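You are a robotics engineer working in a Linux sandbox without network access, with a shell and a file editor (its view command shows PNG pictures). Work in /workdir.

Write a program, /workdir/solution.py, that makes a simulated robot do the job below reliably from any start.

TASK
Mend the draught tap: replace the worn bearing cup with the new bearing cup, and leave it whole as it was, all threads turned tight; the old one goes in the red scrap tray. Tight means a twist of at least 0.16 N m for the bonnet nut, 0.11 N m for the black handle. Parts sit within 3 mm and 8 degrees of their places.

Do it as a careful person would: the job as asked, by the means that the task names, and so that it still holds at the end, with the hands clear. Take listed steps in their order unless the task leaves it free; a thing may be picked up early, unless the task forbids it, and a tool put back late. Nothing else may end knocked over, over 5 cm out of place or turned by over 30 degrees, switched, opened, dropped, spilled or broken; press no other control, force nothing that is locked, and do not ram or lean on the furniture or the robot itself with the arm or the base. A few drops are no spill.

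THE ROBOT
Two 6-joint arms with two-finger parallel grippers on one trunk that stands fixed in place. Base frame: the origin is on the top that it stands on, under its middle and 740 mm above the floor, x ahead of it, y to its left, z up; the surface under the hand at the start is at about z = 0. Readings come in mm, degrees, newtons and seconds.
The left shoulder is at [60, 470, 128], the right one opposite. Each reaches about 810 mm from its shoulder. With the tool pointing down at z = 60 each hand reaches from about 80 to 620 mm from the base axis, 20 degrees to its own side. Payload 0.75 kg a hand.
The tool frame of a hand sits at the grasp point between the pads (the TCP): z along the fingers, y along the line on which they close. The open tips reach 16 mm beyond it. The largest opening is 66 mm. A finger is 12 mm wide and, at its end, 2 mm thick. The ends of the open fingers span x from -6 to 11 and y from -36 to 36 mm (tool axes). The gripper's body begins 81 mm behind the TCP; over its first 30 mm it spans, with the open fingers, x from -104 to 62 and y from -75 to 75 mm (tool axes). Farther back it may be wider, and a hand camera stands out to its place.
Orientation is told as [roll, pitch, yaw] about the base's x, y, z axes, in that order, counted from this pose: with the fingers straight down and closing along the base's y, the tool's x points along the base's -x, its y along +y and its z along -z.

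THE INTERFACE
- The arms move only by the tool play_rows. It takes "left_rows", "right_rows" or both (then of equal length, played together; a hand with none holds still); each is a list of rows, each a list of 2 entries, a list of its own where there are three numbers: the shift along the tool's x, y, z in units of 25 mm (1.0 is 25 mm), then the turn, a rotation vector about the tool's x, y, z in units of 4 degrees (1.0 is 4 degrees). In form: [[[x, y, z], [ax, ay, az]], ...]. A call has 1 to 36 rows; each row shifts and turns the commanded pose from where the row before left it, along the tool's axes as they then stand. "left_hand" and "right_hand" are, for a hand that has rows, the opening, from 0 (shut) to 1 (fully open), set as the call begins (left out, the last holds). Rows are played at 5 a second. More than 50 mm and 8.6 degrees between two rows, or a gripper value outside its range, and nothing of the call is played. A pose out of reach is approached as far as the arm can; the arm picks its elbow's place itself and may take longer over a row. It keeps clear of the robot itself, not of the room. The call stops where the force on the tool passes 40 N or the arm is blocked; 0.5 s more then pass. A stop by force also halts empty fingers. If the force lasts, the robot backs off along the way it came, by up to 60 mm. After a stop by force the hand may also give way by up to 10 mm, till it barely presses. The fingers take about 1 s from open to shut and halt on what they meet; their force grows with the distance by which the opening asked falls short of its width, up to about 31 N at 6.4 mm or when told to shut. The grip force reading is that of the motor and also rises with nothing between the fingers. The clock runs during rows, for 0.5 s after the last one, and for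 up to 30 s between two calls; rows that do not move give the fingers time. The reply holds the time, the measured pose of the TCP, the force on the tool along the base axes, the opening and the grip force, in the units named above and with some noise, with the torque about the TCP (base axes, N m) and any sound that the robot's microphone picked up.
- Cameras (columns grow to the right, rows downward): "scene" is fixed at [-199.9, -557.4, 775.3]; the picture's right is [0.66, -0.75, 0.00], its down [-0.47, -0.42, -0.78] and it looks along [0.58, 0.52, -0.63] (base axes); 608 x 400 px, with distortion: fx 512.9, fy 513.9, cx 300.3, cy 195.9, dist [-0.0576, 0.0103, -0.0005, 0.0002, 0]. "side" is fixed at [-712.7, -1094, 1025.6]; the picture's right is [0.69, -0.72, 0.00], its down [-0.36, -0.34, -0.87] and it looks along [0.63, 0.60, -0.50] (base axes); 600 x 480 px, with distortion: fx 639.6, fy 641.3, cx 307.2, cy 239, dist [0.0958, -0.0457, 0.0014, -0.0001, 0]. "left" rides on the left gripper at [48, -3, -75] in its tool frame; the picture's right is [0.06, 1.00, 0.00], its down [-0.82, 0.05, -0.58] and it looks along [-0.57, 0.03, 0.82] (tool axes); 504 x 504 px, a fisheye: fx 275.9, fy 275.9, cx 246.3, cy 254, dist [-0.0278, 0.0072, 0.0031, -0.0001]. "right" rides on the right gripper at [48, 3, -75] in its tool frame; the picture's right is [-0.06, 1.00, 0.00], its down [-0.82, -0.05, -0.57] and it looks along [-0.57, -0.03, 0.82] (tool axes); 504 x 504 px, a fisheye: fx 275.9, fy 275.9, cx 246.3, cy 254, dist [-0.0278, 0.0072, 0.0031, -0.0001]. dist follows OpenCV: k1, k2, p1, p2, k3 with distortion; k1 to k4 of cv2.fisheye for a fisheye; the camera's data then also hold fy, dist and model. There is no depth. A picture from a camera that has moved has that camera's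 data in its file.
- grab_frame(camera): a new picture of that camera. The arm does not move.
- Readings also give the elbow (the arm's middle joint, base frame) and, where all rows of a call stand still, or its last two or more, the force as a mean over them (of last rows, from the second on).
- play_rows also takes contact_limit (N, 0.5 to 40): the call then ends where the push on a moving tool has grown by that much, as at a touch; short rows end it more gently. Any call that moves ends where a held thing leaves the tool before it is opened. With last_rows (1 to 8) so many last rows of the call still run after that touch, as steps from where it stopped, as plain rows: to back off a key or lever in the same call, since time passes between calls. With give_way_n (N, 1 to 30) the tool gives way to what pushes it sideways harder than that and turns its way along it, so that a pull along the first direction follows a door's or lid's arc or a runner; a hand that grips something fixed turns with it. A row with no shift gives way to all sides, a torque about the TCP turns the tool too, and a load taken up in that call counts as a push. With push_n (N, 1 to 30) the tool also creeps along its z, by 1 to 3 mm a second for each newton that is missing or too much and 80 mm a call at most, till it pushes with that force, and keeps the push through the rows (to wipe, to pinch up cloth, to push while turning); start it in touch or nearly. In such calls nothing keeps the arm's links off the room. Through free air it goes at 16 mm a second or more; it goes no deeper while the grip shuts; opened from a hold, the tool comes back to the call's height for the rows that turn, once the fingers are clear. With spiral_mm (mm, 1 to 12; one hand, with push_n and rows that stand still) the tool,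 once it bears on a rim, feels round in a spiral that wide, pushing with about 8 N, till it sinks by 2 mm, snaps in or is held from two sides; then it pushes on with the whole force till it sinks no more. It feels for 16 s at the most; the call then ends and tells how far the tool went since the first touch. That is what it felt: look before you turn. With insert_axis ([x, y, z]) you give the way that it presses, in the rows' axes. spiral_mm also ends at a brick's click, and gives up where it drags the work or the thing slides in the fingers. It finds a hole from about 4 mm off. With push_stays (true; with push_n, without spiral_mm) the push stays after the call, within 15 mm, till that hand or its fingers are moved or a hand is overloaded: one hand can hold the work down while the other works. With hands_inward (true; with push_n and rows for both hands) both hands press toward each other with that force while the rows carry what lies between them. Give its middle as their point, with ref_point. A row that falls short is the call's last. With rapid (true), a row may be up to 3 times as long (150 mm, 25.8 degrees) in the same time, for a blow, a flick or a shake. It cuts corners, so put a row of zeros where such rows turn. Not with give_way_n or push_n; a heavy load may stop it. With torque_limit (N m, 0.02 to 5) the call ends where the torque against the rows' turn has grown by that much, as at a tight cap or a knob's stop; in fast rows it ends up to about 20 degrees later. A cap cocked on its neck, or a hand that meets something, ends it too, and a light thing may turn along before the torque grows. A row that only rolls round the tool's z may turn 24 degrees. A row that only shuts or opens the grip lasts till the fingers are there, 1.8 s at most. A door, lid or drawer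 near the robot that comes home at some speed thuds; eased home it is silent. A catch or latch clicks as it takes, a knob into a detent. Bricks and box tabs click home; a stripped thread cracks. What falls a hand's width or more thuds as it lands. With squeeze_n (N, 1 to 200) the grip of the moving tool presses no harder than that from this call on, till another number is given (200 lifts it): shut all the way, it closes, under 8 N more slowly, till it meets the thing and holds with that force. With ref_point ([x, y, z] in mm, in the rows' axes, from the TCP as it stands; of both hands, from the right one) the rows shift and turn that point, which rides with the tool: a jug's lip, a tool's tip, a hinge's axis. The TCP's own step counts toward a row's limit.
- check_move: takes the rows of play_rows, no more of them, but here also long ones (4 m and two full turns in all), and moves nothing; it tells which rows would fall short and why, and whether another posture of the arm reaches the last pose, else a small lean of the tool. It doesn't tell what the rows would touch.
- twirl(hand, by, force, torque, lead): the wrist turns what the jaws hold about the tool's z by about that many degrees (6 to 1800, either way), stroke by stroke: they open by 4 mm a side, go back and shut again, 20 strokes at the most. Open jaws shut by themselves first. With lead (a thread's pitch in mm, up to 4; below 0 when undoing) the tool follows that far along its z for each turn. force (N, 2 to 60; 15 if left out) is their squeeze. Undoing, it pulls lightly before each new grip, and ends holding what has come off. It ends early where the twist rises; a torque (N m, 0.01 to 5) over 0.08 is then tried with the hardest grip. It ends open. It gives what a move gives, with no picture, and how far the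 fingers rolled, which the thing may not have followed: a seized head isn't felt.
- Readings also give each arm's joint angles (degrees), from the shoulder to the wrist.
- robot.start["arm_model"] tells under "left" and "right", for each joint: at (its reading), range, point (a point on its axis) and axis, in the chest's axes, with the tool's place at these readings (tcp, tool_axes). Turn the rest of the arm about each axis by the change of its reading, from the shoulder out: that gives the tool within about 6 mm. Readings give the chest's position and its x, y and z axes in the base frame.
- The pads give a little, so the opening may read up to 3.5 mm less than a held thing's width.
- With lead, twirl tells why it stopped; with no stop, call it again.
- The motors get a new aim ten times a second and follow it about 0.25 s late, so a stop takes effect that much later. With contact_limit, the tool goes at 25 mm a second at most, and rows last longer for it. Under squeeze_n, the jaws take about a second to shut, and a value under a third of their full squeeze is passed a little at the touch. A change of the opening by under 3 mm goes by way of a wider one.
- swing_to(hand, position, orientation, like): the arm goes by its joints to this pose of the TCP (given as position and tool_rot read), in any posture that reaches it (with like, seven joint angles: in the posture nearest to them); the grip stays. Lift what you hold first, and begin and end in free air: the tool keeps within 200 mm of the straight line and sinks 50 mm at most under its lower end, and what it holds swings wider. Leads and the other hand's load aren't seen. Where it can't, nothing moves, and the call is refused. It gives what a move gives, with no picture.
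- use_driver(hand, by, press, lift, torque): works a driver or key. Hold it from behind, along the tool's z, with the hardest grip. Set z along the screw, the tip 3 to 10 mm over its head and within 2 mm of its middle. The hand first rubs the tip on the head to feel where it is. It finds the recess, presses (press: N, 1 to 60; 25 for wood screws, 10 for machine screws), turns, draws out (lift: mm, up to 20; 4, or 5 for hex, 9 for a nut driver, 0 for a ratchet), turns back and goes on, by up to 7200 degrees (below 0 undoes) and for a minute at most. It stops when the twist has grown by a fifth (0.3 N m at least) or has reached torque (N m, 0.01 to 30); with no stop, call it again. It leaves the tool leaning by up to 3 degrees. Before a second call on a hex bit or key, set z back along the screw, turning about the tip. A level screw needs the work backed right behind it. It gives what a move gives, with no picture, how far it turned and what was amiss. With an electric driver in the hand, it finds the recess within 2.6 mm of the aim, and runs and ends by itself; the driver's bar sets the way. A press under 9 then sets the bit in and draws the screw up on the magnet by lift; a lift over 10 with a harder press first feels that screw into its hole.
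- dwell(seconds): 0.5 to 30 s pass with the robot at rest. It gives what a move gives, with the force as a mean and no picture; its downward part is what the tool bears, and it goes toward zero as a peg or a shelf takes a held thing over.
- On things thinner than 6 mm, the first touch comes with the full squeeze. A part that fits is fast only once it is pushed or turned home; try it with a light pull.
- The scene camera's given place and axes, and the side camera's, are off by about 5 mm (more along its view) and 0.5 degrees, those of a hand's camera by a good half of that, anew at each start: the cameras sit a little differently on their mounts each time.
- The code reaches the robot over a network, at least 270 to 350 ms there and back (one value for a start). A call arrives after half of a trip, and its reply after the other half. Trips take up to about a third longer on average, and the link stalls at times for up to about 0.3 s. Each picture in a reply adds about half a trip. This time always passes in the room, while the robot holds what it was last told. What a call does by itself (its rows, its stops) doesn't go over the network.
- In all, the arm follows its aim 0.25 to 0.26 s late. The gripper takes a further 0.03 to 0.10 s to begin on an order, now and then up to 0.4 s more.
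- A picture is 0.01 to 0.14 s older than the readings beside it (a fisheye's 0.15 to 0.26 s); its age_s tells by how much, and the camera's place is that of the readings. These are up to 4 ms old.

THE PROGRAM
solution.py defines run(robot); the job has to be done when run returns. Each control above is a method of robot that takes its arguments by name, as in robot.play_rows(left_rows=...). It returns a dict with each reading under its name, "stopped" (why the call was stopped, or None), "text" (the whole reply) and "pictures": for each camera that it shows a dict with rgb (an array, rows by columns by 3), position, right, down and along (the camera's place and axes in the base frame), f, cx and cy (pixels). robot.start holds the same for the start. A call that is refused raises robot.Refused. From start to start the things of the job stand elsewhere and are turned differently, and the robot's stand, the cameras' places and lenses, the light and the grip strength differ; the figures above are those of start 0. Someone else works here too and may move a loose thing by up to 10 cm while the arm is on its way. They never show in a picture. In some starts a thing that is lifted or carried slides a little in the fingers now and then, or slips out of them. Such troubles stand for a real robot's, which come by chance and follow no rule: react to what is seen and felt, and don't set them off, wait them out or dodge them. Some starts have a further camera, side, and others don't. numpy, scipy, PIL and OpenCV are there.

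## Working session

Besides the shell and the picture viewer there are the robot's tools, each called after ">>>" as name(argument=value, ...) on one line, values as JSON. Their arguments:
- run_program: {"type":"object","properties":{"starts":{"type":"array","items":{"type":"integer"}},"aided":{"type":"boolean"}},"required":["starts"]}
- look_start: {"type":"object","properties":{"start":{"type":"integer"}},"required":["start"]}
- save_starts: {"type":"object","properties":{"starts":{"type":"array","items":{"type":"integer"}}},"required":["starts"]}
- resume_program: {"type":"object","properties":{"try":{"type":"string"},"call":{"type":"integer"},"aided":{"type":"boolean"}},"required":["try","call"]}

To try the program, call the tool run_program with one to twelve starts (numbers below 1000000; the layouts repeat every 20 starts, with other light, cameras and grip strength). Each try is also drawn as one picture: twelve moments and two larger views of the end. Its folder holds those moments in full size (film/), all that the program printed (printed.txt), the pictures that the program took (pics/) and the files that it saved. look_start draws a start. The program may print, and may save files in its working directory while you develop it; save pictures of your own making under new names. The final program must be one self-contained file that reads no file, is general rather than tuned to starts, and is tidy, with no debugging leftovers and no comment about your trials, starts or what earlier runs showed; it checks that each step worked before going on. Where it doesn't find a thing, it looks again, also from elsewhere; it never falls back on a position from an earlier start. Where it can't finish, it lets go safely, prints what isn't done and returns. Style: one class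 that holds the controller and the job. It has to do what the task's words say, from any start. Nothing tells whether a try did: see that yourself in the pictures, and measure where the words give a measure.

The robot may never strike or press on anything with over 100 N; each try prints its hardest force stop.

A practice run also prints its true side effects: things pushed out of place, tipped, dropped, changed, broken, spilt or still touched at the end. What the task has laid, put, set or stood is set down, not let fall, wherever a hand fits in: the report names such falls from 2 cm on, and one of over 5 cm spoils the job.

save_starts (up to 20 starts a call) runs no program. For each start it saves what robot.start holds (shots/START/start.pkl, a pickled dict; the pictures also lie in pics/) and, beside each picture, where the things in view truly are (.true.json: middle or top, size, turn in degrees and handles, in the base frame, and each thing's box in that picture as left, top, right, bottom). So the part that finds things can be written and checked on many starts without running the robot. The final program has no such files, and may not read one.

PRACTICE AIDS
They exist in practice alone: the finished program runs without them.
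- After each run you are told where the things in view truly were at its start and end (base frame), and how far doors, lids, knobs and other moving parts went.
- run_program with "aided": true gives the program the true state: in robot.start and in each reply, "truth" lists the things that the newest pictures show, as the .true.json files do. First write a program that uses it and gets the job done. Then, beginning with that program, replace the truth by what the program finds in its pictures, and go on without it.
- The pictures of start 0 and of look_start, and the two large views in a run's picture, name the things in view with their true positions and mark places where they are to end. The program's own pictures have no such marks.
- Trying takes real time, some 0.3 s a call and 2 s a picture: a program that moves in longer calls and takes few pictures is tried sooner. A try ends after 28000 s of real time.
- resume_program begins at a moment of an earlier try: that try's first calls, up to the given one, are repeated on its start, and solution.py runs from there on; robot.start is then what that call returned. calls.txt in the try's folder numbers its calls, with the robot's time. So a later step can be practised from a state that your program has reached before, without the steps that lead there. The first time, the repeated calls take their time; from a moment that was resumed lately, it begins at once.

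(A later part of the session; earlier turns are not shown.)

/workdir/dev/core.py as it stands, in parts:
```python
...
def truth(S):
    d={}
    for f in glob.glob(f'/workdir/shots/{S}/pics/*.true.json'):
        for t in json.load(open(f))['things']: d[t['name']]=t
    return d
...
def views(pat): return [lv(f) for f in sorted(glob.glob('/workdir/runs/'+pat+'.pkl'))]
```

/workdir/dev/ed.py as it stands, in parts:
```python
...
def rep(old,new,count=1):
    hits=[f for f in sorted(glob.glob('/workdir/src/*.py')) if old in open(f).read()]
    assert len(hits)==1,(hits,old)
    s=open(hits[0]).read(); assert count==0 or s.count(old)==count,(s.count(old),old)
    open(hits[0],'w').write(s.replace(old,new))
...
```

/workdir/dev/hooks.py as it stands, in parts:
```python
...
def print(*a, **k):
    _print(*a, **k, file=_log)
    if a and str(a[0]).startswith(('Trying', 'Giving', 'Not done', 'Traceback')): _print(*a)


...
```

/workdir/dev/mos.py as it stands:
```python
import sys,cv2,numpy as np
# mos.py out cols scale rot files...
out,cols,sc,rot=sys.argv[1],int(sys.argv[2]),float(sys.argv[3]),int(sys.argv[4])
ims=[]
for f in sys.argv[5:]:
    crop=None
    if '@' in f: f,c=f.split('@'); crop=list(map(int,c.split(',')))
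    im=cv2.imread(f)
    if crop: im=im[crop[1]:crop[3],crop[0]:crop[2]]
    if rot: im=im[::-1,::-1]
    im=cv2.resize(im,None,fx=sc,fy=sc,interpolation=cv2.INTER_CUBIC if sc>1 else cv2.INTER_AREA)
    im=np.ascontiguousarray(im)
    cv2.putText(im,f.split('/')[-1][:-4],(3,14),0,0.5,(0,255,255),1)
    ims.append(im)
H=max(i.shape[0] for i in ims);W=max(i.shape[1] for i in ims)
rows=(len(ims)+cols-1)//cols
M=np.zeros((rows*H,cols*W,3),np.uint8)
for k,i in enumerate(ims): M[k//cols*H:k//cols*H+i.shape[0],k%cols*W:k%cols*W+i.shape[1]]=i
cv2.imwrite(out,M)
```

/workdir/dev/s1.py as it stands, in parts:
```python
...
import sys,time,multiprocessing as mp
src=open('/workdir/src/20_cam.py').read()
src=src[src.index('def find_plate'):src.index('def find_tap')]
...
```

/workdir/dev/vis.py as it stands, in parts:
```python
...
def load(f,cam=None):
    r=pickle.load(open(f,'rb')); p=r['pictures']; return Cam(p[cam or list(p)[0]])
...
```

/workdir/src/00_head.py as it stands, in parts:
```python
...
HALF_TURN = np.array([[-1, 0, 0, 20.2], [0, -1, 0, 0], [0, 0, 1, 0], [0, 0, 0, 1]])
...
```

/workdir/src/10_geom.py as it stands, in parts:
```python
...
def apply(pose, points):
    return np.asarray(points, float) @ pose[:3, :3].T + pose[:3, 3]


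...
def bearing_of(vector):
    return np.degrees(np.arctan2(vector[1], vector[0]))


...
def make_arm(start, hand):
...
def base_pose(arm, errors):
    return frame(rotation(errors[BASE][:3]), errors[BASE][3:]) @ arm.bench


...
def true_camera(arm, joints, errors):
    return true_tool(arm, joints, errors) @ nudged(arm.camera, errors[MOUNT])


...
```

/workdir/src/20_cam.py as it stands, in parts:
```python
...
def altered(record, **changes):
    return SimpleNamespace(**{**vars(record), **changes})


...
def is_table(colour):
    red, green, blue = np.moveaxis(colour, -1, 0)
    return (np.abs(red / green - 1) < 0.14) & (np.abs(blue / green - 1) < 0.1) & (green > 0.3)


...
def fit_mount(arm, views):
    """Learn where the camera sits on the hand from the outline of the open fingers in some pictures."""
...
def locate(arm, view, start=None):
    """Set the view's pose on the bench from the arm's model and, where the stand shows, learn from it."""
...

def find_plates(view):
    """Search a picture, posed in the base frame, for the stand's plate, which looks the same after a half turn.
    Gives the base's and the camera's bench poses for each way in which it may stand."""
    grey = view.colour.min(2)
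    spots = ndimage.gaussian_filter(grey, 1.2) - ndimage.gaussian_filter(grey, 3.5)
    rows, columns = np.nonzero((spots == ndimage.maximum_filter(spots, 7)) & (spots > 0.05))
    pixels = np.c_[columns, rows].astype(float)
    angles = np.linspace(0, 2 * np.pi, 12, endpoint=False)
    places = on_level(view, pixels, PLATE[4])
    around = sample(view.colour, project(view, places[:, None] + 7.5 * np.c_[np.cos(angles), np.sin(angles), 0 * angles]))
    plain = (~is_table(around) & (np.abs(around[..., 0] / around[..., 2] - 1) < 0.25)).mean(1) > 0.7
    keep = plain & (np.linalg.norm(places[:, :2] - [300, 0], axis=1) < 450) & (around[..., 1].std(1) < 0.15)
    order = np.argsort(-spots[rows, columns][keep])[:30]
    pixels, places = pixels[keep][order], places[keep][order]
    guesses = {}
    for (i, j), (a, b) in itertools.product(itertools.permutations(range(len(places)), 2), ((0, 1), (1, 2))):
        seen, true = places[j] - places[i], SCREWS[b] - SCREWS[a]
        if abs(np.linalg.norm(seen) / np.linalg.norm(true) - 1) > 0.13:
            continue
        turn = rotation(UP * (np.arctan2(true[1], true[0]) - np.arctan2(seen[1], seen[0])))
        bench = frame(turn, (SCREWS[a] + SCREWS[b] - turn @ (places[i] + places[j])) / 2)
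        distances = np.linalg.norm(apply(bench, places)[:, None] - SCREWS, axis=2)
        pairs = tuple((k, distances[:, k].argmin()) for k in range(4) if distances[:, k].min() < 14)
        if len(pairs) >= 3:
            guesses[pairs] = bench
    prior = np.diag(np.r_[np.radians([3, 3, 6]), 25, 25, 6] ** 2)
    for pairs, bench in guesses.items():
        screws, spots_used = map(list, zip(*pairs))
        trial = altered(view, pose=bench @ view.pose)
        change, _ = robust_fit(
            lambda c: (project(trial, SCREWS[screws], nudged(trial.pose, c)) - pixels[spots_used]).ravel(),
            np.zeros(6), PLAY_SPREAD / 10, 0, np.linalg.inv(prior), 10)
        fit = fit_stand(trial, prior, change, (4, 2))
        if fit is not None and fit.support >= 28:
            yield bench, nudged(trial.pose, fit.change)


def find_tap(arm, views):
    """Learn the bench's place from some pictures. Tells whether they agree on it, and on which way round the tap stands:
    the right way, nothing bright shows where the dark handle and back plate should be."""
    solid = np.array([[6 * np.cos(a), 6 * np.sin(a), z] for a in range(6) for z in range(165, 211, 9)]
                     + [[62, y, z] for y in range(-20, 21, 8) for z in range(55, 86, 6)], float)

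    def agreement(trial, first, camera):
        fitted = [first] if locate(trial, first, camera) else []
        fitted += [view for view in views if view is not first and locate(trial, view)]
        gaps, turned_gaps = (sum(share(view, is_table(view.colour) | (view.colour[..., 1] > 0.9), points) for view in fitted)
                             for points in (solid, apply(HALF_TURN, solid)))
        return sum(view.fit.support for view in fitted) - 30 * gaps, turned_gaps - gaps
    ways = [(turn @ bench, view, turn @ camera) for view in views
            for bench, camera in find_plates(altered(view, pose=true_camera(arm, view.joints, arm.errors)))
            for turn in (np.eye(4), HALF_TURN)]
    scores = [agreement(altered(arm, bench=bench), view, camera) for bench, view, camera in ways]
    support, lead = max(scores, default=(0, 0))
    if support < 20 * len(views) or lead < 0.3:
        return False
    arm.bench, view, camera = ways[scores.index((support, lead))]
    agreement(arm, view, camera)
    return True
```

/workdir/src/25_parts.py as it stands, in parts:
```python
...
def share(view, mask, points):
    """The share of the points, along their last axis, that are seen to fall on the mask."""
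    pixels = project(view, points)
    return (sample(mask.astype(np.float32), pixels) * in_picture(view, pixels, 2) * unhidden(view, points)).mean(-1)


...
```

```bash
cd /workdir/dev; python3 mos.py a.png 4 0.7 1 ../runs/041_start164/v0{10,12,14,16,18,20,22}_r_orient.png ../runs/041_start164/v003_l_orient.png; ls ../shots | tr '\n' ' '; cat state.py | head -60
```

```text
0 1 10 11 12 13 14 15 16 17 18 19 2 3 4 5 6 7 8 9 """rebuild a mender's state from a dev run"""
import sys; sys.path.insert(0,'/workdir/dev')
from core import *
for f in sorted(glob.glob('/workdir/src/[3-4]*.py'))[:1]: exec(compile(''.join(open(g).read() for g in sorted(glob.glob('/workdir/src/[3-4]*.py'))),'job','exec'))
def state(run,upto):
    st=pickle.load(open(sorted(glob.glob('/workdir/shots/*/start.pkl'))[0],'rb'))
    m=TapMender(SimpleNamespace(start=st))
    fs=sorted(glob.glob(f'/workdir/runs/{run}/v*.pkl'),key=lambda f:int(f.split('/v')[-1].split('_')[0]))
    for f in fs:
        if int(f.split('/v')[-1].split('_')[0])>upto: break
        d=pickle.load(open(f,'rb')); arm=m.arms[HANDS.index(d['hand'])]
        arm.errors,arm.bench,arm.joints,arm.oriented=d['errors'],d['bench'],d['joints'],True
        if 'study' in f or 'seek_tray' in f: m.chart(lv(f))
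        m.places={PARTS[k]:v for k,v in d['places'].items()}
        m.truth={**getattr(m,'truth',{}),**{t['name']:t for t in d['truth']}}; m.origin=d['origin']
    for f in fs:
        if 'orient' in f:
            v=lv(f); arm=m.arms[HANDS.index(v.d['hand'])]; v.joints=v.d['joints']
            if np.allclose(arm.bench,np.eye(4)): arm=altered(arm,bench=base_pose(m.other(arm),m.other(arm).errors))
            locate(altered(arm),v); m.chart(v)
    for a in m.arms:
        if np.allclose(a.bench,np.eye(4)): a.bench=base_pose(m.other(a),m.other(a).errors)
    m.work=min(m.arms,key=lambda arm: level_distance(shoulder(arm),0))
    return m
def true_room(m,P):
    t=m.truth['leaflet']; c=np.r_[np.array(t['centre'][:2])-m.origin,0]
    L=(P-c)@rotation(UP*np.radians(t['yaw']))
    a=np.arctan2(134,265)
    face=np.maximum((-L[:,1]-96.5)*np.cos(a)+L[:,2]*np.sin(a),L[:,1]-96.5); side=np.abs(L[:,0])-210
    leaf=np.where((face>0)&(side>0),np.hypot(face,side),np.maximum(face,side))
    def box(lo,hi):
        d=np.maximum(np.array(lo)-P,P-np.array(hi)); return np.where((d>0).any(1),np.linalg.norm(np.maximum(d,0),axis=1),d.max(1))
    return leaf.min(),box([58,-28,0],[66,28,94]).min(),box([-5,-5,0],[5,5,150]).min()
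def dense(opening):
    pts=[[x,y,z] for x in np.linspace(-25,25,12) for y in np.linspace(-75,75,30) for z in (-81,-105)]
    pts+=[[x,y,z] for x in np.linspace(-104,-40,12) for y in np.linspace(-22,22,8) for z in (-95,-130)]
    pts+=[[x,y,-67] for x in (42,52,62) for y in (-10,0,10)]
    for s in np.linspace(0,1,30):
        for u in np.linspace(0,1,8):
            for side in (-1,1):
                for o in (0,.5,1): pts.append([(11+20*s)*u+(-6-14*s)*(1-u),side*(opening/2+o*(3+39*s**1.5)),TIP-97*s])
    return np.array(pts)
```

View /workdir/dev/a.png

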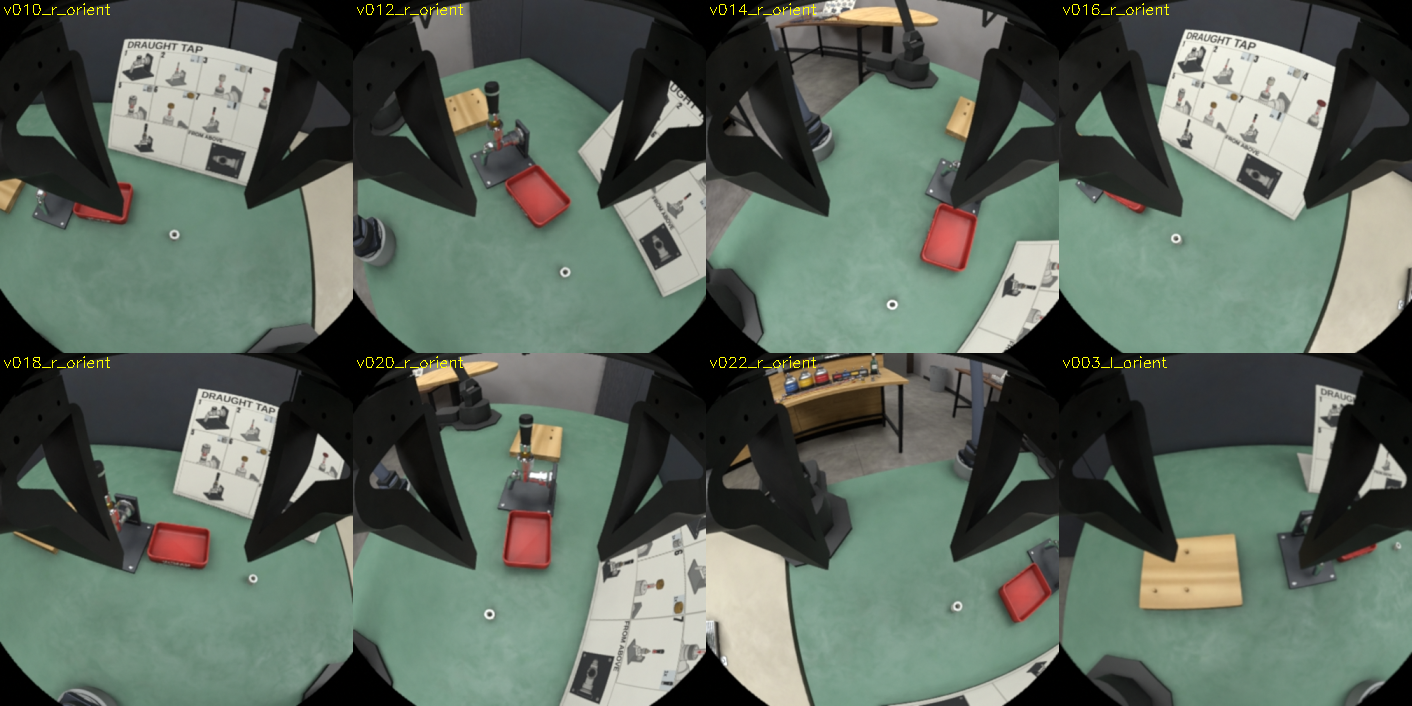

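>>> save_starts(starts=[164])

```text
shots/164: start.pkl, pics/000_scene.true.json, pics/000_right.true.json, pics/000_left.true.json, pics/000_side.true.json
```

```bash
cd /workdir/dev; cat > o1.py <<'E'
from core import *
import sys
st=pickle.load(open('/workdir/shots/164/start.pkl','rb'))
for h in ('left','right'):
    arm=make_arm(st,h)
    vs=views(f'041_start164/v*_{h[0]}_orient')
    for v in vs: v.joints=v.d['joints']
    mounted=False
    for n in range(3,len(vs)+1):
        mounted=mounted or fit_mount(arm,vs[:n])
        print(h,n,'mounted',mounted,[len(list(find_plates(altered(v,pose=true_camera(arm,v.joints,arm.errors))))) for v in vs[:n]])
        V=vs[:n]
        solid = np.array([[6 * np.cos(a), 6 * np.sin(a), z] for a in range(6) for z in range(165, 211, 9)]
                     + [[62, y, z] for y in range(-20, 21, 8) for z in range(55, 86, 6)], float)
        for view in V:
            for bench,camera in find_plates(altered(view, pose=true_camera(arm, view.joints, arm.errors))):
                for turn in (np.eye(4),HALF_TURN):
                    trial=altered(arm,bench=turn@bench)
                    fitted=[view] if locate(trial,view,turn@camera) else []
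                    fitted+=[w for w in V if w is not view and locate(trial,w)]
                    g=[sum(share(w, is_table(w.colour) | (w.colour[..., 1] > 0.9), p) for w in fitted) for p in (solid,apply(HALF_TURN,solid))]
                    print('   ',view.name,[w.fit.support for w in fitted],np.round(g,2))
E
python3 o1.py
```

```text
left 3 mounted True [1, 2, 2]
    041s164/v003_l_orient [42, 42, 41] [0.13 0.99]
    041s164/v003_l_orient [39, 39, 36] [1.04 0.16]
    041s164/v005_l_orient [43, 42, 41] [0.13 1.  ]
    041s164/v005_l_orient [39, 39, 36] [1.04 0.15]
    041s164/v005_l_orient [40, 39, 36] [1.03 0.16]
    041s164/v005_l_orient [42, 43, 41] [0.13 0.99]
    041s164/v007_l_orient [36, 39, 38] [1.04 0.18]
    041s164/v007_l_orient [41, 42, 41] [0.13 1.03]
    041s164/v007_l_orient [41, 42, 41] [0.13 1.03]
    041s164/v007_l_orient [36, 39, 38] [1.04 0.19]
right 3 mounted True [0, 0, 0]
right 4 mounted True [0, 0, 0, 0]
right 5 mounted True [0, 0, 0, 0, 0]
right 6 mounted True [0, 0, 0, 0, 0, 0]
right 7 mounted True [0, 0, 0, 0, 0, 0, 0]
```

```bash
cd /workdir/dev; cat > o2.py <<'E'
from core import *
import sys,inspect
st=pickle.load(open('/workdir/shots/164/start.pkl','rb'))
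src=open('/workdir/src/20_cam.py').read()
s=src[src.index('def find_plates'):src.index('def find_tap')]
s=s.replace("    guesses = {}\n","    guesses = {}\n    print(view.name,'spots',len(places),np.c_[places[:,:2],pixels].round().tolist())\n").replace("        if fit is not None and fit.support >= 28","        print('   ',pairs,fit and fit.support)\n        if fit is not None and fit.support >= 28")
exec(s)
arm=make_arm(st,'right')
vs=views(f'041_start164/v*_r_orient')
for v in vs: v.joints=v.d['joints']
fit_mount(arm,vs[:3])
for v in vs: list(find_plates(altered(v,pose=true_camera(arm,v.joints,arm.errors))))
print({k:t['centre'] for k,t in truth(164).items()})
E
python3 o2.py; python3 mos.py a.png 2 1.5 1 ../runs/041_start164/v0{12,20}_r_orient.png
```

```text
041s164/v010_r_orient spots 25 [[291.0, 48.0, 415.0, 184.0], [296.0, 144.0, 452.0, 198.0], [700.0, -29.0, 309.0, 348.0], [605.0, -250.0, 213.0, 316.0], [631.0, -168.0, 253.0, 327.0], [632.0, -76.0, 297.0, 329.0], [600.0, -201.0, 238.0, 316.0], [613.0, -214.0, 231.0, 320.0], [634.0, -255.0, 210.0, 325.0], [637.0, -275.0, 200.0, 325.0], [518.0, -302.0, 185.0, 280.0], [609.0, -228.0, 224.0, 318.0], [669.0, -50.0, 304.0, 340.0], [494.0, -299.0, 186.0, 269.0], [666.0, -35.0, 311.0, 339.0], [355.0, 111.0, 428.0, 224.0], [357.0, 125.0, 433.0, 226.0], [616.0, -138.0, 269.0, 323.0], [613.0, -148.0, 264.0, 322.0], [644.0, -29.0, 316.0, 333.0], [91.0, -378.0, 139.0, 6.0], [83.0, -370.0, 146.0, 0.0], [637.0, -45.0, 310.0, 331.0], [649.0, -91.0, 288.0, 334.0], [321.0, 39.0, 405.0, 200.0]]
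041s164/v012_r_orient spots 16 [[284.0, 39.0, 309.0, 242.0], [289.0, 133.0, 329.0, 280.0], [463.0, 385.0, 302.0, 369.0], [316.0, 134.0, 316.0, 287.0], [-88.0, 114.0, 488.0, 179.0], [-100.0, 21.0, 486.0, 132.0], [-121.0, 83.0, 497.0, 158.0], [487.0, -303.0, 71.0, 149.0], [509.0, -306.0, 62.0, 157.0], [-49.0, 107.0, 475.0, 184.0], [-50.0, 47.0, 471.0, 155.0], [-121.0, 107.0, 498.0, 169.0], [-117.0, 145.0, 498.0, 186.0], [-115.0, 130.0, 497.0, 180.0], [-50.0, 61.0, 472.0, 162.0], [-47.0, 91.0, 473.0, 177.0]]
    ((0, np.int64(12)), (1, np.int64(9)), (2, np.int64(5))) None
041s164/v014_r_orient spots 18 [[283.0, 33.0, 182.0, 230.0], [286.0, 124.0, 164.0, 271.0], [-103.0, 100.0, 348.0, 323.0], [311.0, 132.0, 150.0, 269.0], [-136.0, 95.0, 360.0, 325.0], [588.0, -152.0, 43.0, 59.0], [626.0, -56.0, 15.0, 114.0], [-58.0, 92.0, 335.0, 316.0], [-58.0, 36.0, 352.0, 298.0], [320.0, 25.0, 161.0, 217.0], [596.0, 287.0, 25.0, 272.0], [306.0, 26.0, 169.0, 221.0], [558.0, 274.0, 37.0, 274.0], [612.0, -38.0, 19.0, 126.0], [89.0, -396.0, 433.0, 53.0], [614.0, -107.0, 25.0, 85.0], [325.0, 36.0, 156.0, 222.0], [309.0, 93.0, 156.0, 253.0]]
041s164/v016_r_orient spots 20 [[301.0, 83.0, 453.0, 221.0], [306.0, 191.0, 475.0, 242.0], [645.0, -115.0, 281.0, 325.0], [646.0, -205.0, 239.0, 315.0], [616.0, -156.0, 269.0, 311.0], [700.0, 76.0, 339.0, 354.0], [648.0, -17.0, 320.0, 335.0], [669.0, 103.0, 355.0, 348.0], [629.0, -167.0, 261.0, 314.0], [692.0, -65.0, 291.0, 343.0], [689.0, -90.0, 282.0, 340.0], [659.0, -65.0, 299.0, 334.0], [535.0, -279.0, 221.0, 259.0], [693.0, 18.0, 322.0, 349.0], [513.0, -281.0, 225.0, 248.0], [685.0, 33.0, 329.0, 348.0], [633.0, -89.0, 295.0, 324.0], [666.0, 44.0, 337.0, 344.0], [545.0, -327.0, 191.0, 255.0], [667.0, -32.0, 310.0, 339.0]]
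041s164/v018_r_orient spots 24 [[278.0, 26.0, 317.0, 197.0], [380.0, 18.0, 291.0, 254.0], [541.0, 233.0, 360.0, 329.0], [678.0, -85.0, 205.0, 353.0], [626.0, -242.0, 135.0, 327.0], [616.0, -114.0, 194.0, 335.0], [-48.0, 75.0, 410.0, 0.0], [687.0, -119.0, 190.0, 353.0], [587.0, -235.0, 137.0, 316.0], [-38.0, 59.0, 399.0, 0.0], [83.0, -388.0, 51.0, 31.0], [653.0, -99.0, 200.0, 346.0], [78.0, -383.0, 54.0, 27.0], [345.0, 77.0, 333.0, 242.0], [601.0, -182.0, 162.0, 325.0], [649.0, -84.0, 207.0, 346.0], [-20.0, 52.0, 392.0, 8.0], [335.0, 70.0, 331.0, 236.0], [626.0, -67.0, 216.0, 341.0], [624.0, -76.0, 212.0, 340.0], [472.0, -202.0, 151.0, 276.0], [636.0, -135.0, 184.0, 339.0], [-21.0, 29.0, 377.0, 0.0], [-20.0, 40.0, 384.0, 4.0]]
041s164/v020_r_orient spots 15 [[283.0, 57.0, 290.0, 286.0], [335.0, 251.0, 247.0, 349.0], [510.0, -298.0, 156.0, 45.0], [495.0, -290.0, 167.0, 50.0], [533.0, -272.0, 137.0, 65.0], [717.0, -28.0, 48.0, 225.0], [-105.0, 117.0, 436.0, 311.0], [306.0, 50.0, 278.0, 282.0], [608.0, -128.0, 90.0, 169.0], [391.0, 123.0, 225.0, 308.0], [3.0, -36.0, 436.0, 256.0], [-109.0, 141.0, 432.0, 318.0], [608.0, -138.0, 89.0, 163.0], [721.0, -146.0, 33.0, 161.0], [303.0, 134.0, 271.0, 315.0]]
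041s164/v022_r_orient spots 10 [[298.0, 67.0, 37.0, 218.0], [-53.0, 67.0, 132.0, 341.0], [-83.0, 60.0, 141.0, 348.0], [-71.0, 110.0, 123.0, 347.0], [122.0, -400.0, 325.0, 221.0], [337.0, 177.0, 1.0, 221.0], [108.0, -403.0, 328.0, 228.0], [202.0, 197.0, 31.0, 273.0], [194.0, 179.0, 37.0, 274.0], [212.0, 219.0, 24.0, 272.0]]Traceback (most recent call last):
  File "/workdir/dev/o2.py", line 13, in <module>
    print({k:t['centre'] for k,t in truth(164).items()})
             ~^^^^^^^^^^
KeyError: 'centre'
```

View /workdir/dev/a.png

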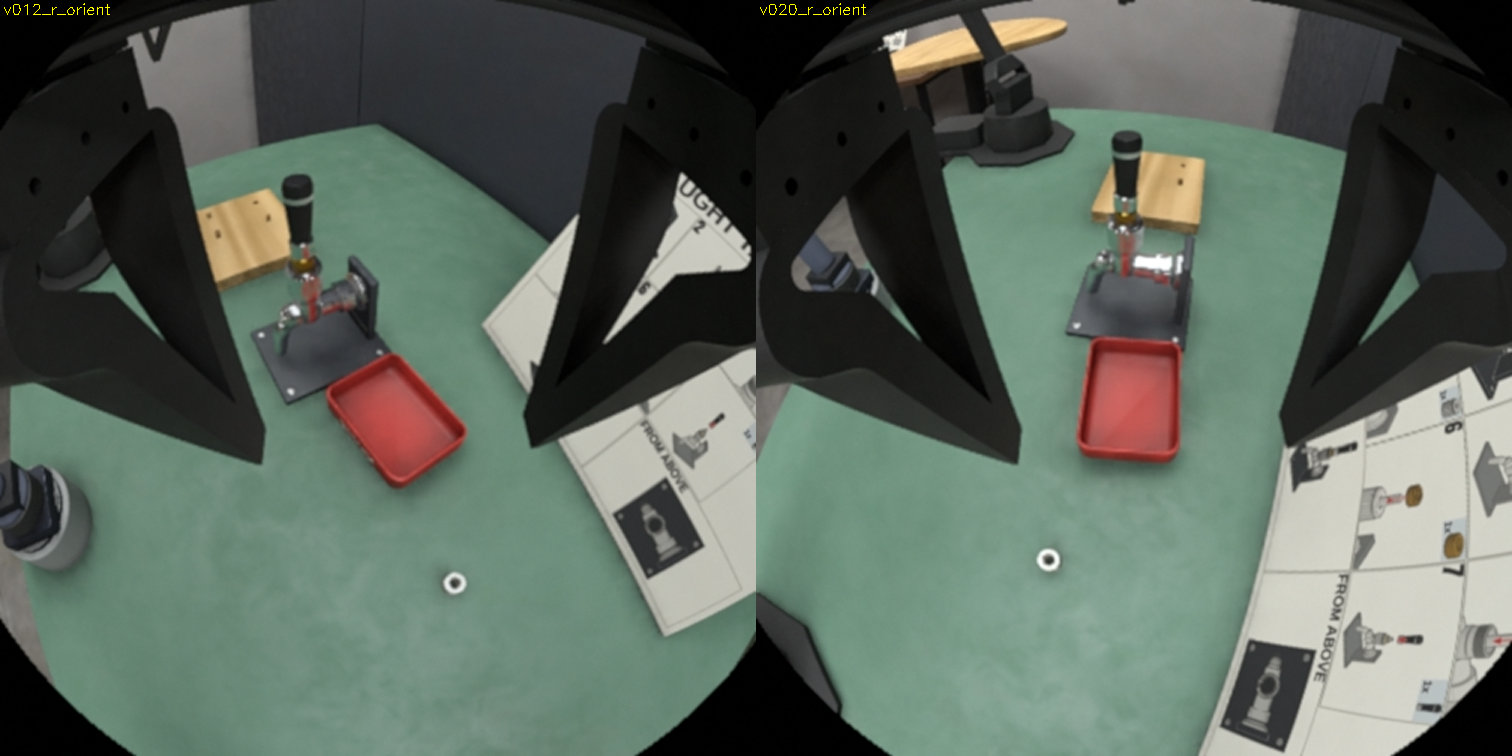

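```bash
cd /workdir/dev; cat ed.py; PYTHONPATH=. python3 - <<'E'
from ed import *
rep("        if len(pairs) >= 3:\n","        if len(pairs) >= 3 or max(i, j) < 4:\n")
E
cat > o3.py <<'E'
from core import *
import sys,time
st=pickle.load(open('/workdir/shots/164/start.pkl','rb'))
runs=sorted({f.split('/')[-2] for f in glob.glob('/workdir/runs/0[34]*/v*_orient.pkl')})[int(sys.argv[1])::2]
for run in runs:
    out=[]
    for h in ('left','right'):
        arm=make_arm(st,h)
        vs=views(f'{run}/v*_{h[0]}_orient')
        for v in vs: v.joints=v.d['joints']
        mounted=False; t=time.process_time(); res=None
        for n in range(3,len(vs)+1):
            mounted=mounted or fit_mount(arm,vs[:n])
            if mounted and find_tap(arm,vs[:n]):
                b=np.linalg.inv(base_pose(arm,arm.errors)); res=np.r_[b[:2,3],bearing_of(b[:3,0])].round(); break
        out.append((n,len(vs),res,round(time.process_time()-t,1)))
    d=None if out[0][2] is None or out[1][2] is None else np.abs(out[0][2]-out[1][2]).max()
    print(run,out,d,'<<<<' if d is None or d>15 else '',flush=True)
E
(OMP_NUM_THREADS=1 timeout 500 python3 o3.py 0 > o3a.txt 2>&1 &); OMP_NUM_THREADS=1 timeout 500 python3 o3.py 1 > o3b.txt 2>&1; sleep 5; cat o3a.txt o3b.txt | sort | sed 's/array//g' | cut -c1-150
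```

```text
import glob
def rep(old,new,count=1):
    hits=[f for f in sorted(glob.glob('/workdir/src/*.py')) if old in open(f).read()]
    assert len(hits)==1,(hits,old)
    s=open(hits[0]).read(); assert count==0 or s.count(old)==count,(s.count(old),old)
    open(hits[0],'w').write(s.replace(old,new))
def redef(name,new,indent=''):
    """replace a whole def (with its body) by new text"""
    import re
    pat=re.compile(r'^'+indent+r'def '+name+r'\(.*?(?=^\n*'+indent+r'(?:def |class |# ---)|^\n*def |\Z)',re.S|re.M)
    hits=[f for f in sorted(glob.glob('/workdir/src/*.py')) if pat.search(open(f).read())]
    assert len(hits)==1,(hits,name)
    s=open(hits[0]).read(); m=pat.search(s)
    open(hits[0],'w').write(s[:m.start()]+(new.strip('\n')+'\n' if new.strip() else '')+(s[m.end():] if new.strip() else s[m.end():].lstrip('\n')))
def meth(name,new): redef(name,new,'    ')
030_start46 [(3, 3, ([357.,  68.,   1.]), 3.5), (3, 3, ([338.,  70.,   0.]), 2.8)] 19.0 <<<<
030_start48 [(3, 3, ([355.,  82.,  -0.]), 3.5), (3, 3, ([354.,  62.,  -2.]), 2.6)] 20.0 <<<<
030_start49 [(3, 3, ([260., -27.,  -1.]), 2.5), (3, 3, ([249., -33.,  -2.]), 3.2)] 11.0 
030_start60 [(3, 3, ([352.,  67.,   2.]), 4.1), (3, 3, ([344.,  76.,   1.]), 2.7)] 9.0 
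030_start61 [(3, 3, ([253.,  23.,   1.]), 2.4), (3, 3, ([252.,  21.,  -2.]), 1.4)] 3.0 
030_start62 [(3, 3, ([351.,  71.,   1.]), 2.7), (3, 3, ([330.,  75.,   2.]), 2.7)] 21.0 <<<<
030_start63 [(3, 3, ([347., -31.,   1.]), 1.6), (3, 3, ([339., -32.,  -0.]), 2.9)] 8.0 
030_start64 [(3, 3, ([356.,  76.,   3.]), 4.4), (3, 3, ([346.,  61.,   0.]), 2.9)] 15.0 
030_start65 [(3, 3, ([259., -25.,  -0.]), 3.7), (3, 3, ([256., -36.,  -2.]), 3.1)] 11.0 
030_start67 [(3, 3, ([344.,  65.,  -2.]), 2.5), (3, 3, ([334.,  70.,   2.]), 2.5)] 10.0 
030_start68 [(3, 3, ([356.,  80.,  -1.]), 3.6), (3, 3, ([348.,  68.,  -1.]), 3.3)] 12.0 
030_start76 [(5, 5, ([347.,  66.,  -0.]), 10.5), (3, 3, ([348.,  71.,  -1.]), 2.2)] 5.0 
031_start68 [(3, 3, ([349.,  72.,  -2.]), 3.4), (3, 3, ([353.,  66.,  -1.]), 2.5)] 6.0 
031_start70 [(3, 3, ([340.,  64.,  -3.]), 3.9), (3, 3, ([346.,  66.,  -1.]), 3.7)] 6.0 
031_start71 [(3, 3, ([339.,  13.,  -1.]), 2.4), (3, 3, ([347.,  19.,  -1.]), 1.9)] 8.0 
031_start72 [(3, 3, ([241., -38.,  -1.]), 3.6), (3, 3, ([241., -19.,   1.]), 2.5)] 19.0 <<<<
031_start73 [(3, 3, ([350.,  23.,  -0.]), 1.7), (3, 3, ([342.,  20.,   1.]), 2.4)] 8.0 
031_start74 [(3, 3, ([349.,  62.,  -2.]), 2.2), (3, 3, ([361.,  52.,  -3.]), 5.1)] 12.0 
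031_start75 [(3, 3, ([351., -35.,   0.]), 2.1), (3, 3, ([354., -35.,  -2.]), 2.8)] 3.0 
031_start77 [(3, 3, ([357.,  65.,   3.]), 2.4), (3, 3, ([366.,  62.,  -3.]), 2.4)] 9.0 
031_start78 [(3, 3, ([351.,  67.,  -0.]), 3.0), (3, 3, ([347.,  59.,  -2.]), 1.9)] 8.0 
031_start79 [(3, 3, ([342.,  62.,  -1.]), 2.8), (3, 3, ([339.,  69.,   1.]), 2.8)] 7.0 
031_start88 [(3, 3, ([356.,  88.,  -0.]), 3.0), (3, 3, ([329.,  77.,   1.]), 1.8)] 27.0 <<<<
031_start96 [(5, 5, ([347.,  69.,  -0.]), 19.8), (3, 3, ([352.,  77.,  -2.]), 1.7)] 8.0 
032_start80 [(3, 3, ([345.,  67.,   1.]), 3.2), (3, 3, ([330.,  84.,   2.]), 2.8)] 17.0 <<<<
032_start81 [(3, 3, ([257.,  28.,   2.]), 1.9), (3, 3, ([249.,  22.,  -1.]), 2.5)] 8.0 
032_start82 [(3, 3, ([356.,  65.,   1.]), 3.6), (3, 3, ([345.,  69.,   0.]), 2.5)] 11.0 
032_start83 [(3, 3, ([345., -32.,  -0.]), 2.3), (3, 3, ([338., -31.,   1.]), 2.6)] 7.0 
032_start84 [(3, 3, ([338.,  66.,  -2.]), 2.9), (3, 3, ([356.,  59.,  -2.]), 2.6)] 18.0 <<<<
032_start85 [(3, 3, ([256., -22.,  -0.]), 2.6), (3, 3, ([255., -37.,  -3.]), 3.2)] 15.0 
032_start86 [(3, 3, ([357.,  73.,   3.]), 4.8), (3, 3, ([341.,  71.,   0.]), 2.9)] 16.0 <<<<
032_start87 [(3, 3, ([351.,  64.,  -1.]), 3.9), (3, 3, ([338.,  69.,   2.]), 1.9)] 13.0 
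032_start89 [(3, 3, ([240., -30.,  -4.]), 2.4), (3, 3, ([243., -30.,  -2.]), 2.3)] 3.0 
032_start90 [(3, 3, ([354.,  67.,   1.]), 2.4), (3, 3, ([351.,  58.,  -2.]), 3.6)] 9.0 
032_start91 [(3, 3, ([347.,  16.,   1.]), 2.5), (3, 3, ([344.,  18.,  -0.]), 2.4)] 3.0 
032_start92 [(3, 3, ([230., -37.,  -2.]), 2.5), (3, 3, ([234., -25.,   2.]), 1.9)] 12.0 
033_start100 [(3, 3, ([352.,  70.,   1.]), 5.9), (3, 3, ([339.,  78.,   1.]), 2.4)] 13.0 
033_start101 [(3, 3, ([244.,  27.,  -0.]), 2.3), (3, 3, ([246.,  23.,  -0.]), 2.0)] 4.0 
033_start102 [(3, 3, ([358.,  65.,   1.]), 2.3), (3, 3, ([348.,  68.,  -1.]), 1.8)] 10.0 
033_start103 [(3, 3, ([343., -31.,  -1.]), 2.3), (3, 3, ([344., -35.,  -0.]), 4.0)] 4.0 
033_start104 [(3, 3, ([338.,  64.,  -2.]), 3.5), (3, 3, ([341.,  70.,  -0.]), 1.4)] 6.0 
033_start105 [(3, 3, ([256., -28.,  -1.]), 3.5), (3, 3, ([246., -36.,   1.]), 5.4)] 10.0 
033_start106 [(3, 3, ([350.,  63.,   0.]), 2.3), (3, 3, ([341.,  70.,   0.]), 2.8)] 9.0 
033_start107 [(3, 3, ([336.,  63.,  -1.]), 2.6), (3, 3, ([340.,  73.,   2.]), 2.3)] 10.0 
033_start108 [(3, 3, ([358.,  82.,  -0.]), 3.6), (3, 3, ([331.,  76.,   1.]), 2.4)] 27.0 <<<<
033_start111 [(3, 3, ([342.,  11.,  -1.]), 2.2), (3, 3, ([340.,  22.,   0.]), 2.5)] 11.0 
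033_start113 [(3, 3, ([355.,  21.,   0.]), 2.0), (3, 3, ([345.,  20.,   2.]), 3.2)] 10.0 
033_start114 [(3, 3, ([349.,  72.,   1.]), 3.4), (3, 3, ([360.,  52.,  -3.]), 4.0)] 20.0 <<<<
034_start109 [(3, 3, ([269., -21.,   2.]), 2.8), (3, 3, ([246., -33.,  -1.]), 2.5)] 23.0 <<<<
034_start110 [(3, 3, ([351.,  75.,   1.]), 2.7), (3, 3, ([342.,  64.,  -0.]), 2.7)] 11.0 
034_start111 [(3, 3, ([342.,  15.,  -0.]), 2.6), (3, 3, ([334.,  23.,   1.]), 2.9)] 8.0 
034_start112 [(3, 3, ([237., -36.,  -2.]), 2.0), (3, 3, ([241., -23.,   0.]), 1.7)] 13.0 
034_start115 [(3, 3, ([348., -35.,   0.]), 2.4), (3, 3, ([357., -34.,  -1.]), 4.5)] 9.0 
034_start116 [(3, 3, ([353.,  66.,  -0.]), 2.8), (3, 3, ([336.,  79.,   1.]), 1.5)] 17.0 <<<<
034_start117 [(3, 3, ([347.,  66.,  -0.]), 2.8), (3, 3, ([351.,  68.,  -2.]), 2.5)] 4.0 
034_start118 [(3, 3, ([345.,  72.,  -0.]), 3.0), (3, 3, ([352.,  65.,  -1.]), 2.1)] 7.0 
034_start119 [(3, 3, ([351.,  74.,   1.]), 3.9), (3, 3, ([345.,  66.,  -1.]), 1.8)] 8.0 
034_start120 [(3, 3, ([346.,  70.,   1.]), 3.6), (3, 3, ([334.,  81.,   1.]), 1.9)] 12.0 
034_start126 [(3, 3, ([346.,  65.,  -2.]), 2.7), (3, 3, ([341.,  75.,   1.]), 2.5)] 10.0 
034_start128 [(3, 3, ([350.,  72.,  -1.]), 3.3), (3, 3, ([346.,  69.,  -1.]), 1.6)] 4.0 
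036_start209 [(3, 3, ([265., -25.,   1.]), 3.3), (3, 3, ([247., -33.,  -1.]), 3.4)] 18.0 <<<<
039_start140 [(3, 3, ([351.,  72.,   2.]), 2.9), (3, 3, ([333.,  81.,   1.]), 1.9)] 18.0 <<<<
039_start141 [(3, 3, ([250.,  25.,  -0.]), 3.5), (3, 3, ([251.,  21.,  -1.]), 3.3)] 4.0 
039_start143 [(3, 3, ([344., -33.,  -1.]), 2.1), (3, 3, ([339., -30.,  -1.]), 1.9)] 5.0 
039_start145 [(3, 3, ([244., -25.,  -2.]), 2.3), (3, 3, ([253., -35.,  -1.]), 2.6)] 10.0 
039_start147 [(3, 3, ([355.,  62.,   1.]), 2.8), (3, 3, ([349.,  68.,   0.]), 1.7)] 6.0 
039_start149 [(3, 3, ([249., -26.,  -2.]), 2.3), (3, 3, ([245., -28.,  -2.]), 2.3)] 4.0 
039_start151 [(3, 3, ([345.,  14.,   0.]), 1.4), (3, 3, ([344.,  17.,  -1.]), 2.9)] 3.0 
039_start153 [(3, 3, ([355.,  18.,   1.]), 2.1), (3, 3, ([336.,  30.,   1.]), 2.4)] 19.0 <<<<
040_start142 [(3, 3, ([356.,  65.,   3.]), 3.4), (3, 3, ([345.,  68.,   0.]), 3.2)] 11.0 
040_start143 [(3, 3, ([343., -32.,  -0.]), 1.9), (3, 3, ([334., -29.,   1.]), 2.6)] 9.0 
040_start147 [(3, 3, ([362.,  69.,   2.]), 7.1), (3, 3, ([339.,  70.,   1.]), 4.0)] 23.0 <<<<
040_start149 [(3, 3, ([252., -26.,  -2.]), 2.4), (3, 3, ([241., -28.,  -2.]), 2.1)] 11.0 
040_start154 [(3, 3, ([352.,  63.,   1.]), 2.8), (3, 3, ([354.,  60.,  -1.]), 3.9)] 3.0 
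040_start157 [(3, 3, ([339.,  67.,  -1.]), 4.5), (3, 3, ([350.,  67.,  -2.]), 2.0)] 11.0 
041_start160 [(3, 3, ([345.,  70.,   1.]), 4.2), (3, 3, ([340.,  82.,  -1.]), 2.7)] 12.0 
041_start161 [(3, 3, ([255.,  25.,   1.]), 2.5), (3, 3, ([247.,  20.,  -1.]), 1.9)] 8.0 
041_start162 [(3, 3, ([353.,  67.,   1.]), 3.7), (3, 3, ([345.,  69.,  -0.]), 2.7)] 8.0 
041_start163 [(3, 3, ([366., -23.,   2.]), 3.6), (3, 3, ([340., -32.,  -1.]), 3.1)] 26.0 <<<<
041_start164 [(3, 3, ([350.,  66.,  -0.]), 3.3), (3, 7, ([352.,  56.,  -1.]), 2.9)] 10.0 
041_start165 [(3, 3, ([254., -27.,  -0.]), 2.7), (3, 3, ([260., -34.,  -3.]), 2.6)] 7.0 
041_start166 [(3, 3, ([348.,  67.,  -0.]), 3.3), (3, 3, ([345.,  68.,  -0.]), 3.8)] 3.0 
041_start167 [(3, 3, ([348.,  66.,   0.]), 2.4), (3, 3, ([350.,  68.,  -1.]), 2.7)] 2.0 
041_start168 [(3, 3, ([359.,  84.,  -0.]), 4.5), (3, 3, ([358.,  63.,  -2.]), 3.7)] 21.0 <<<<
041_start169 [(3, 3, ([253., -31.,  -0.]), 2.4), (3, 3, ([251., -32.,  -1.]), 2.2)] 2.0 
041_start170 [(3, 3, ([353.,  71.,   1.]), 2.4), (3, 3, ([344.,  66.,   0.]), 3.2)] 9.0 
041_start171 [(3, 3, ([333.,  13.,  -2.]), 3.3), (3, 3, ([346.,  15.,  -2.]), 2.0)] 13.0 
```

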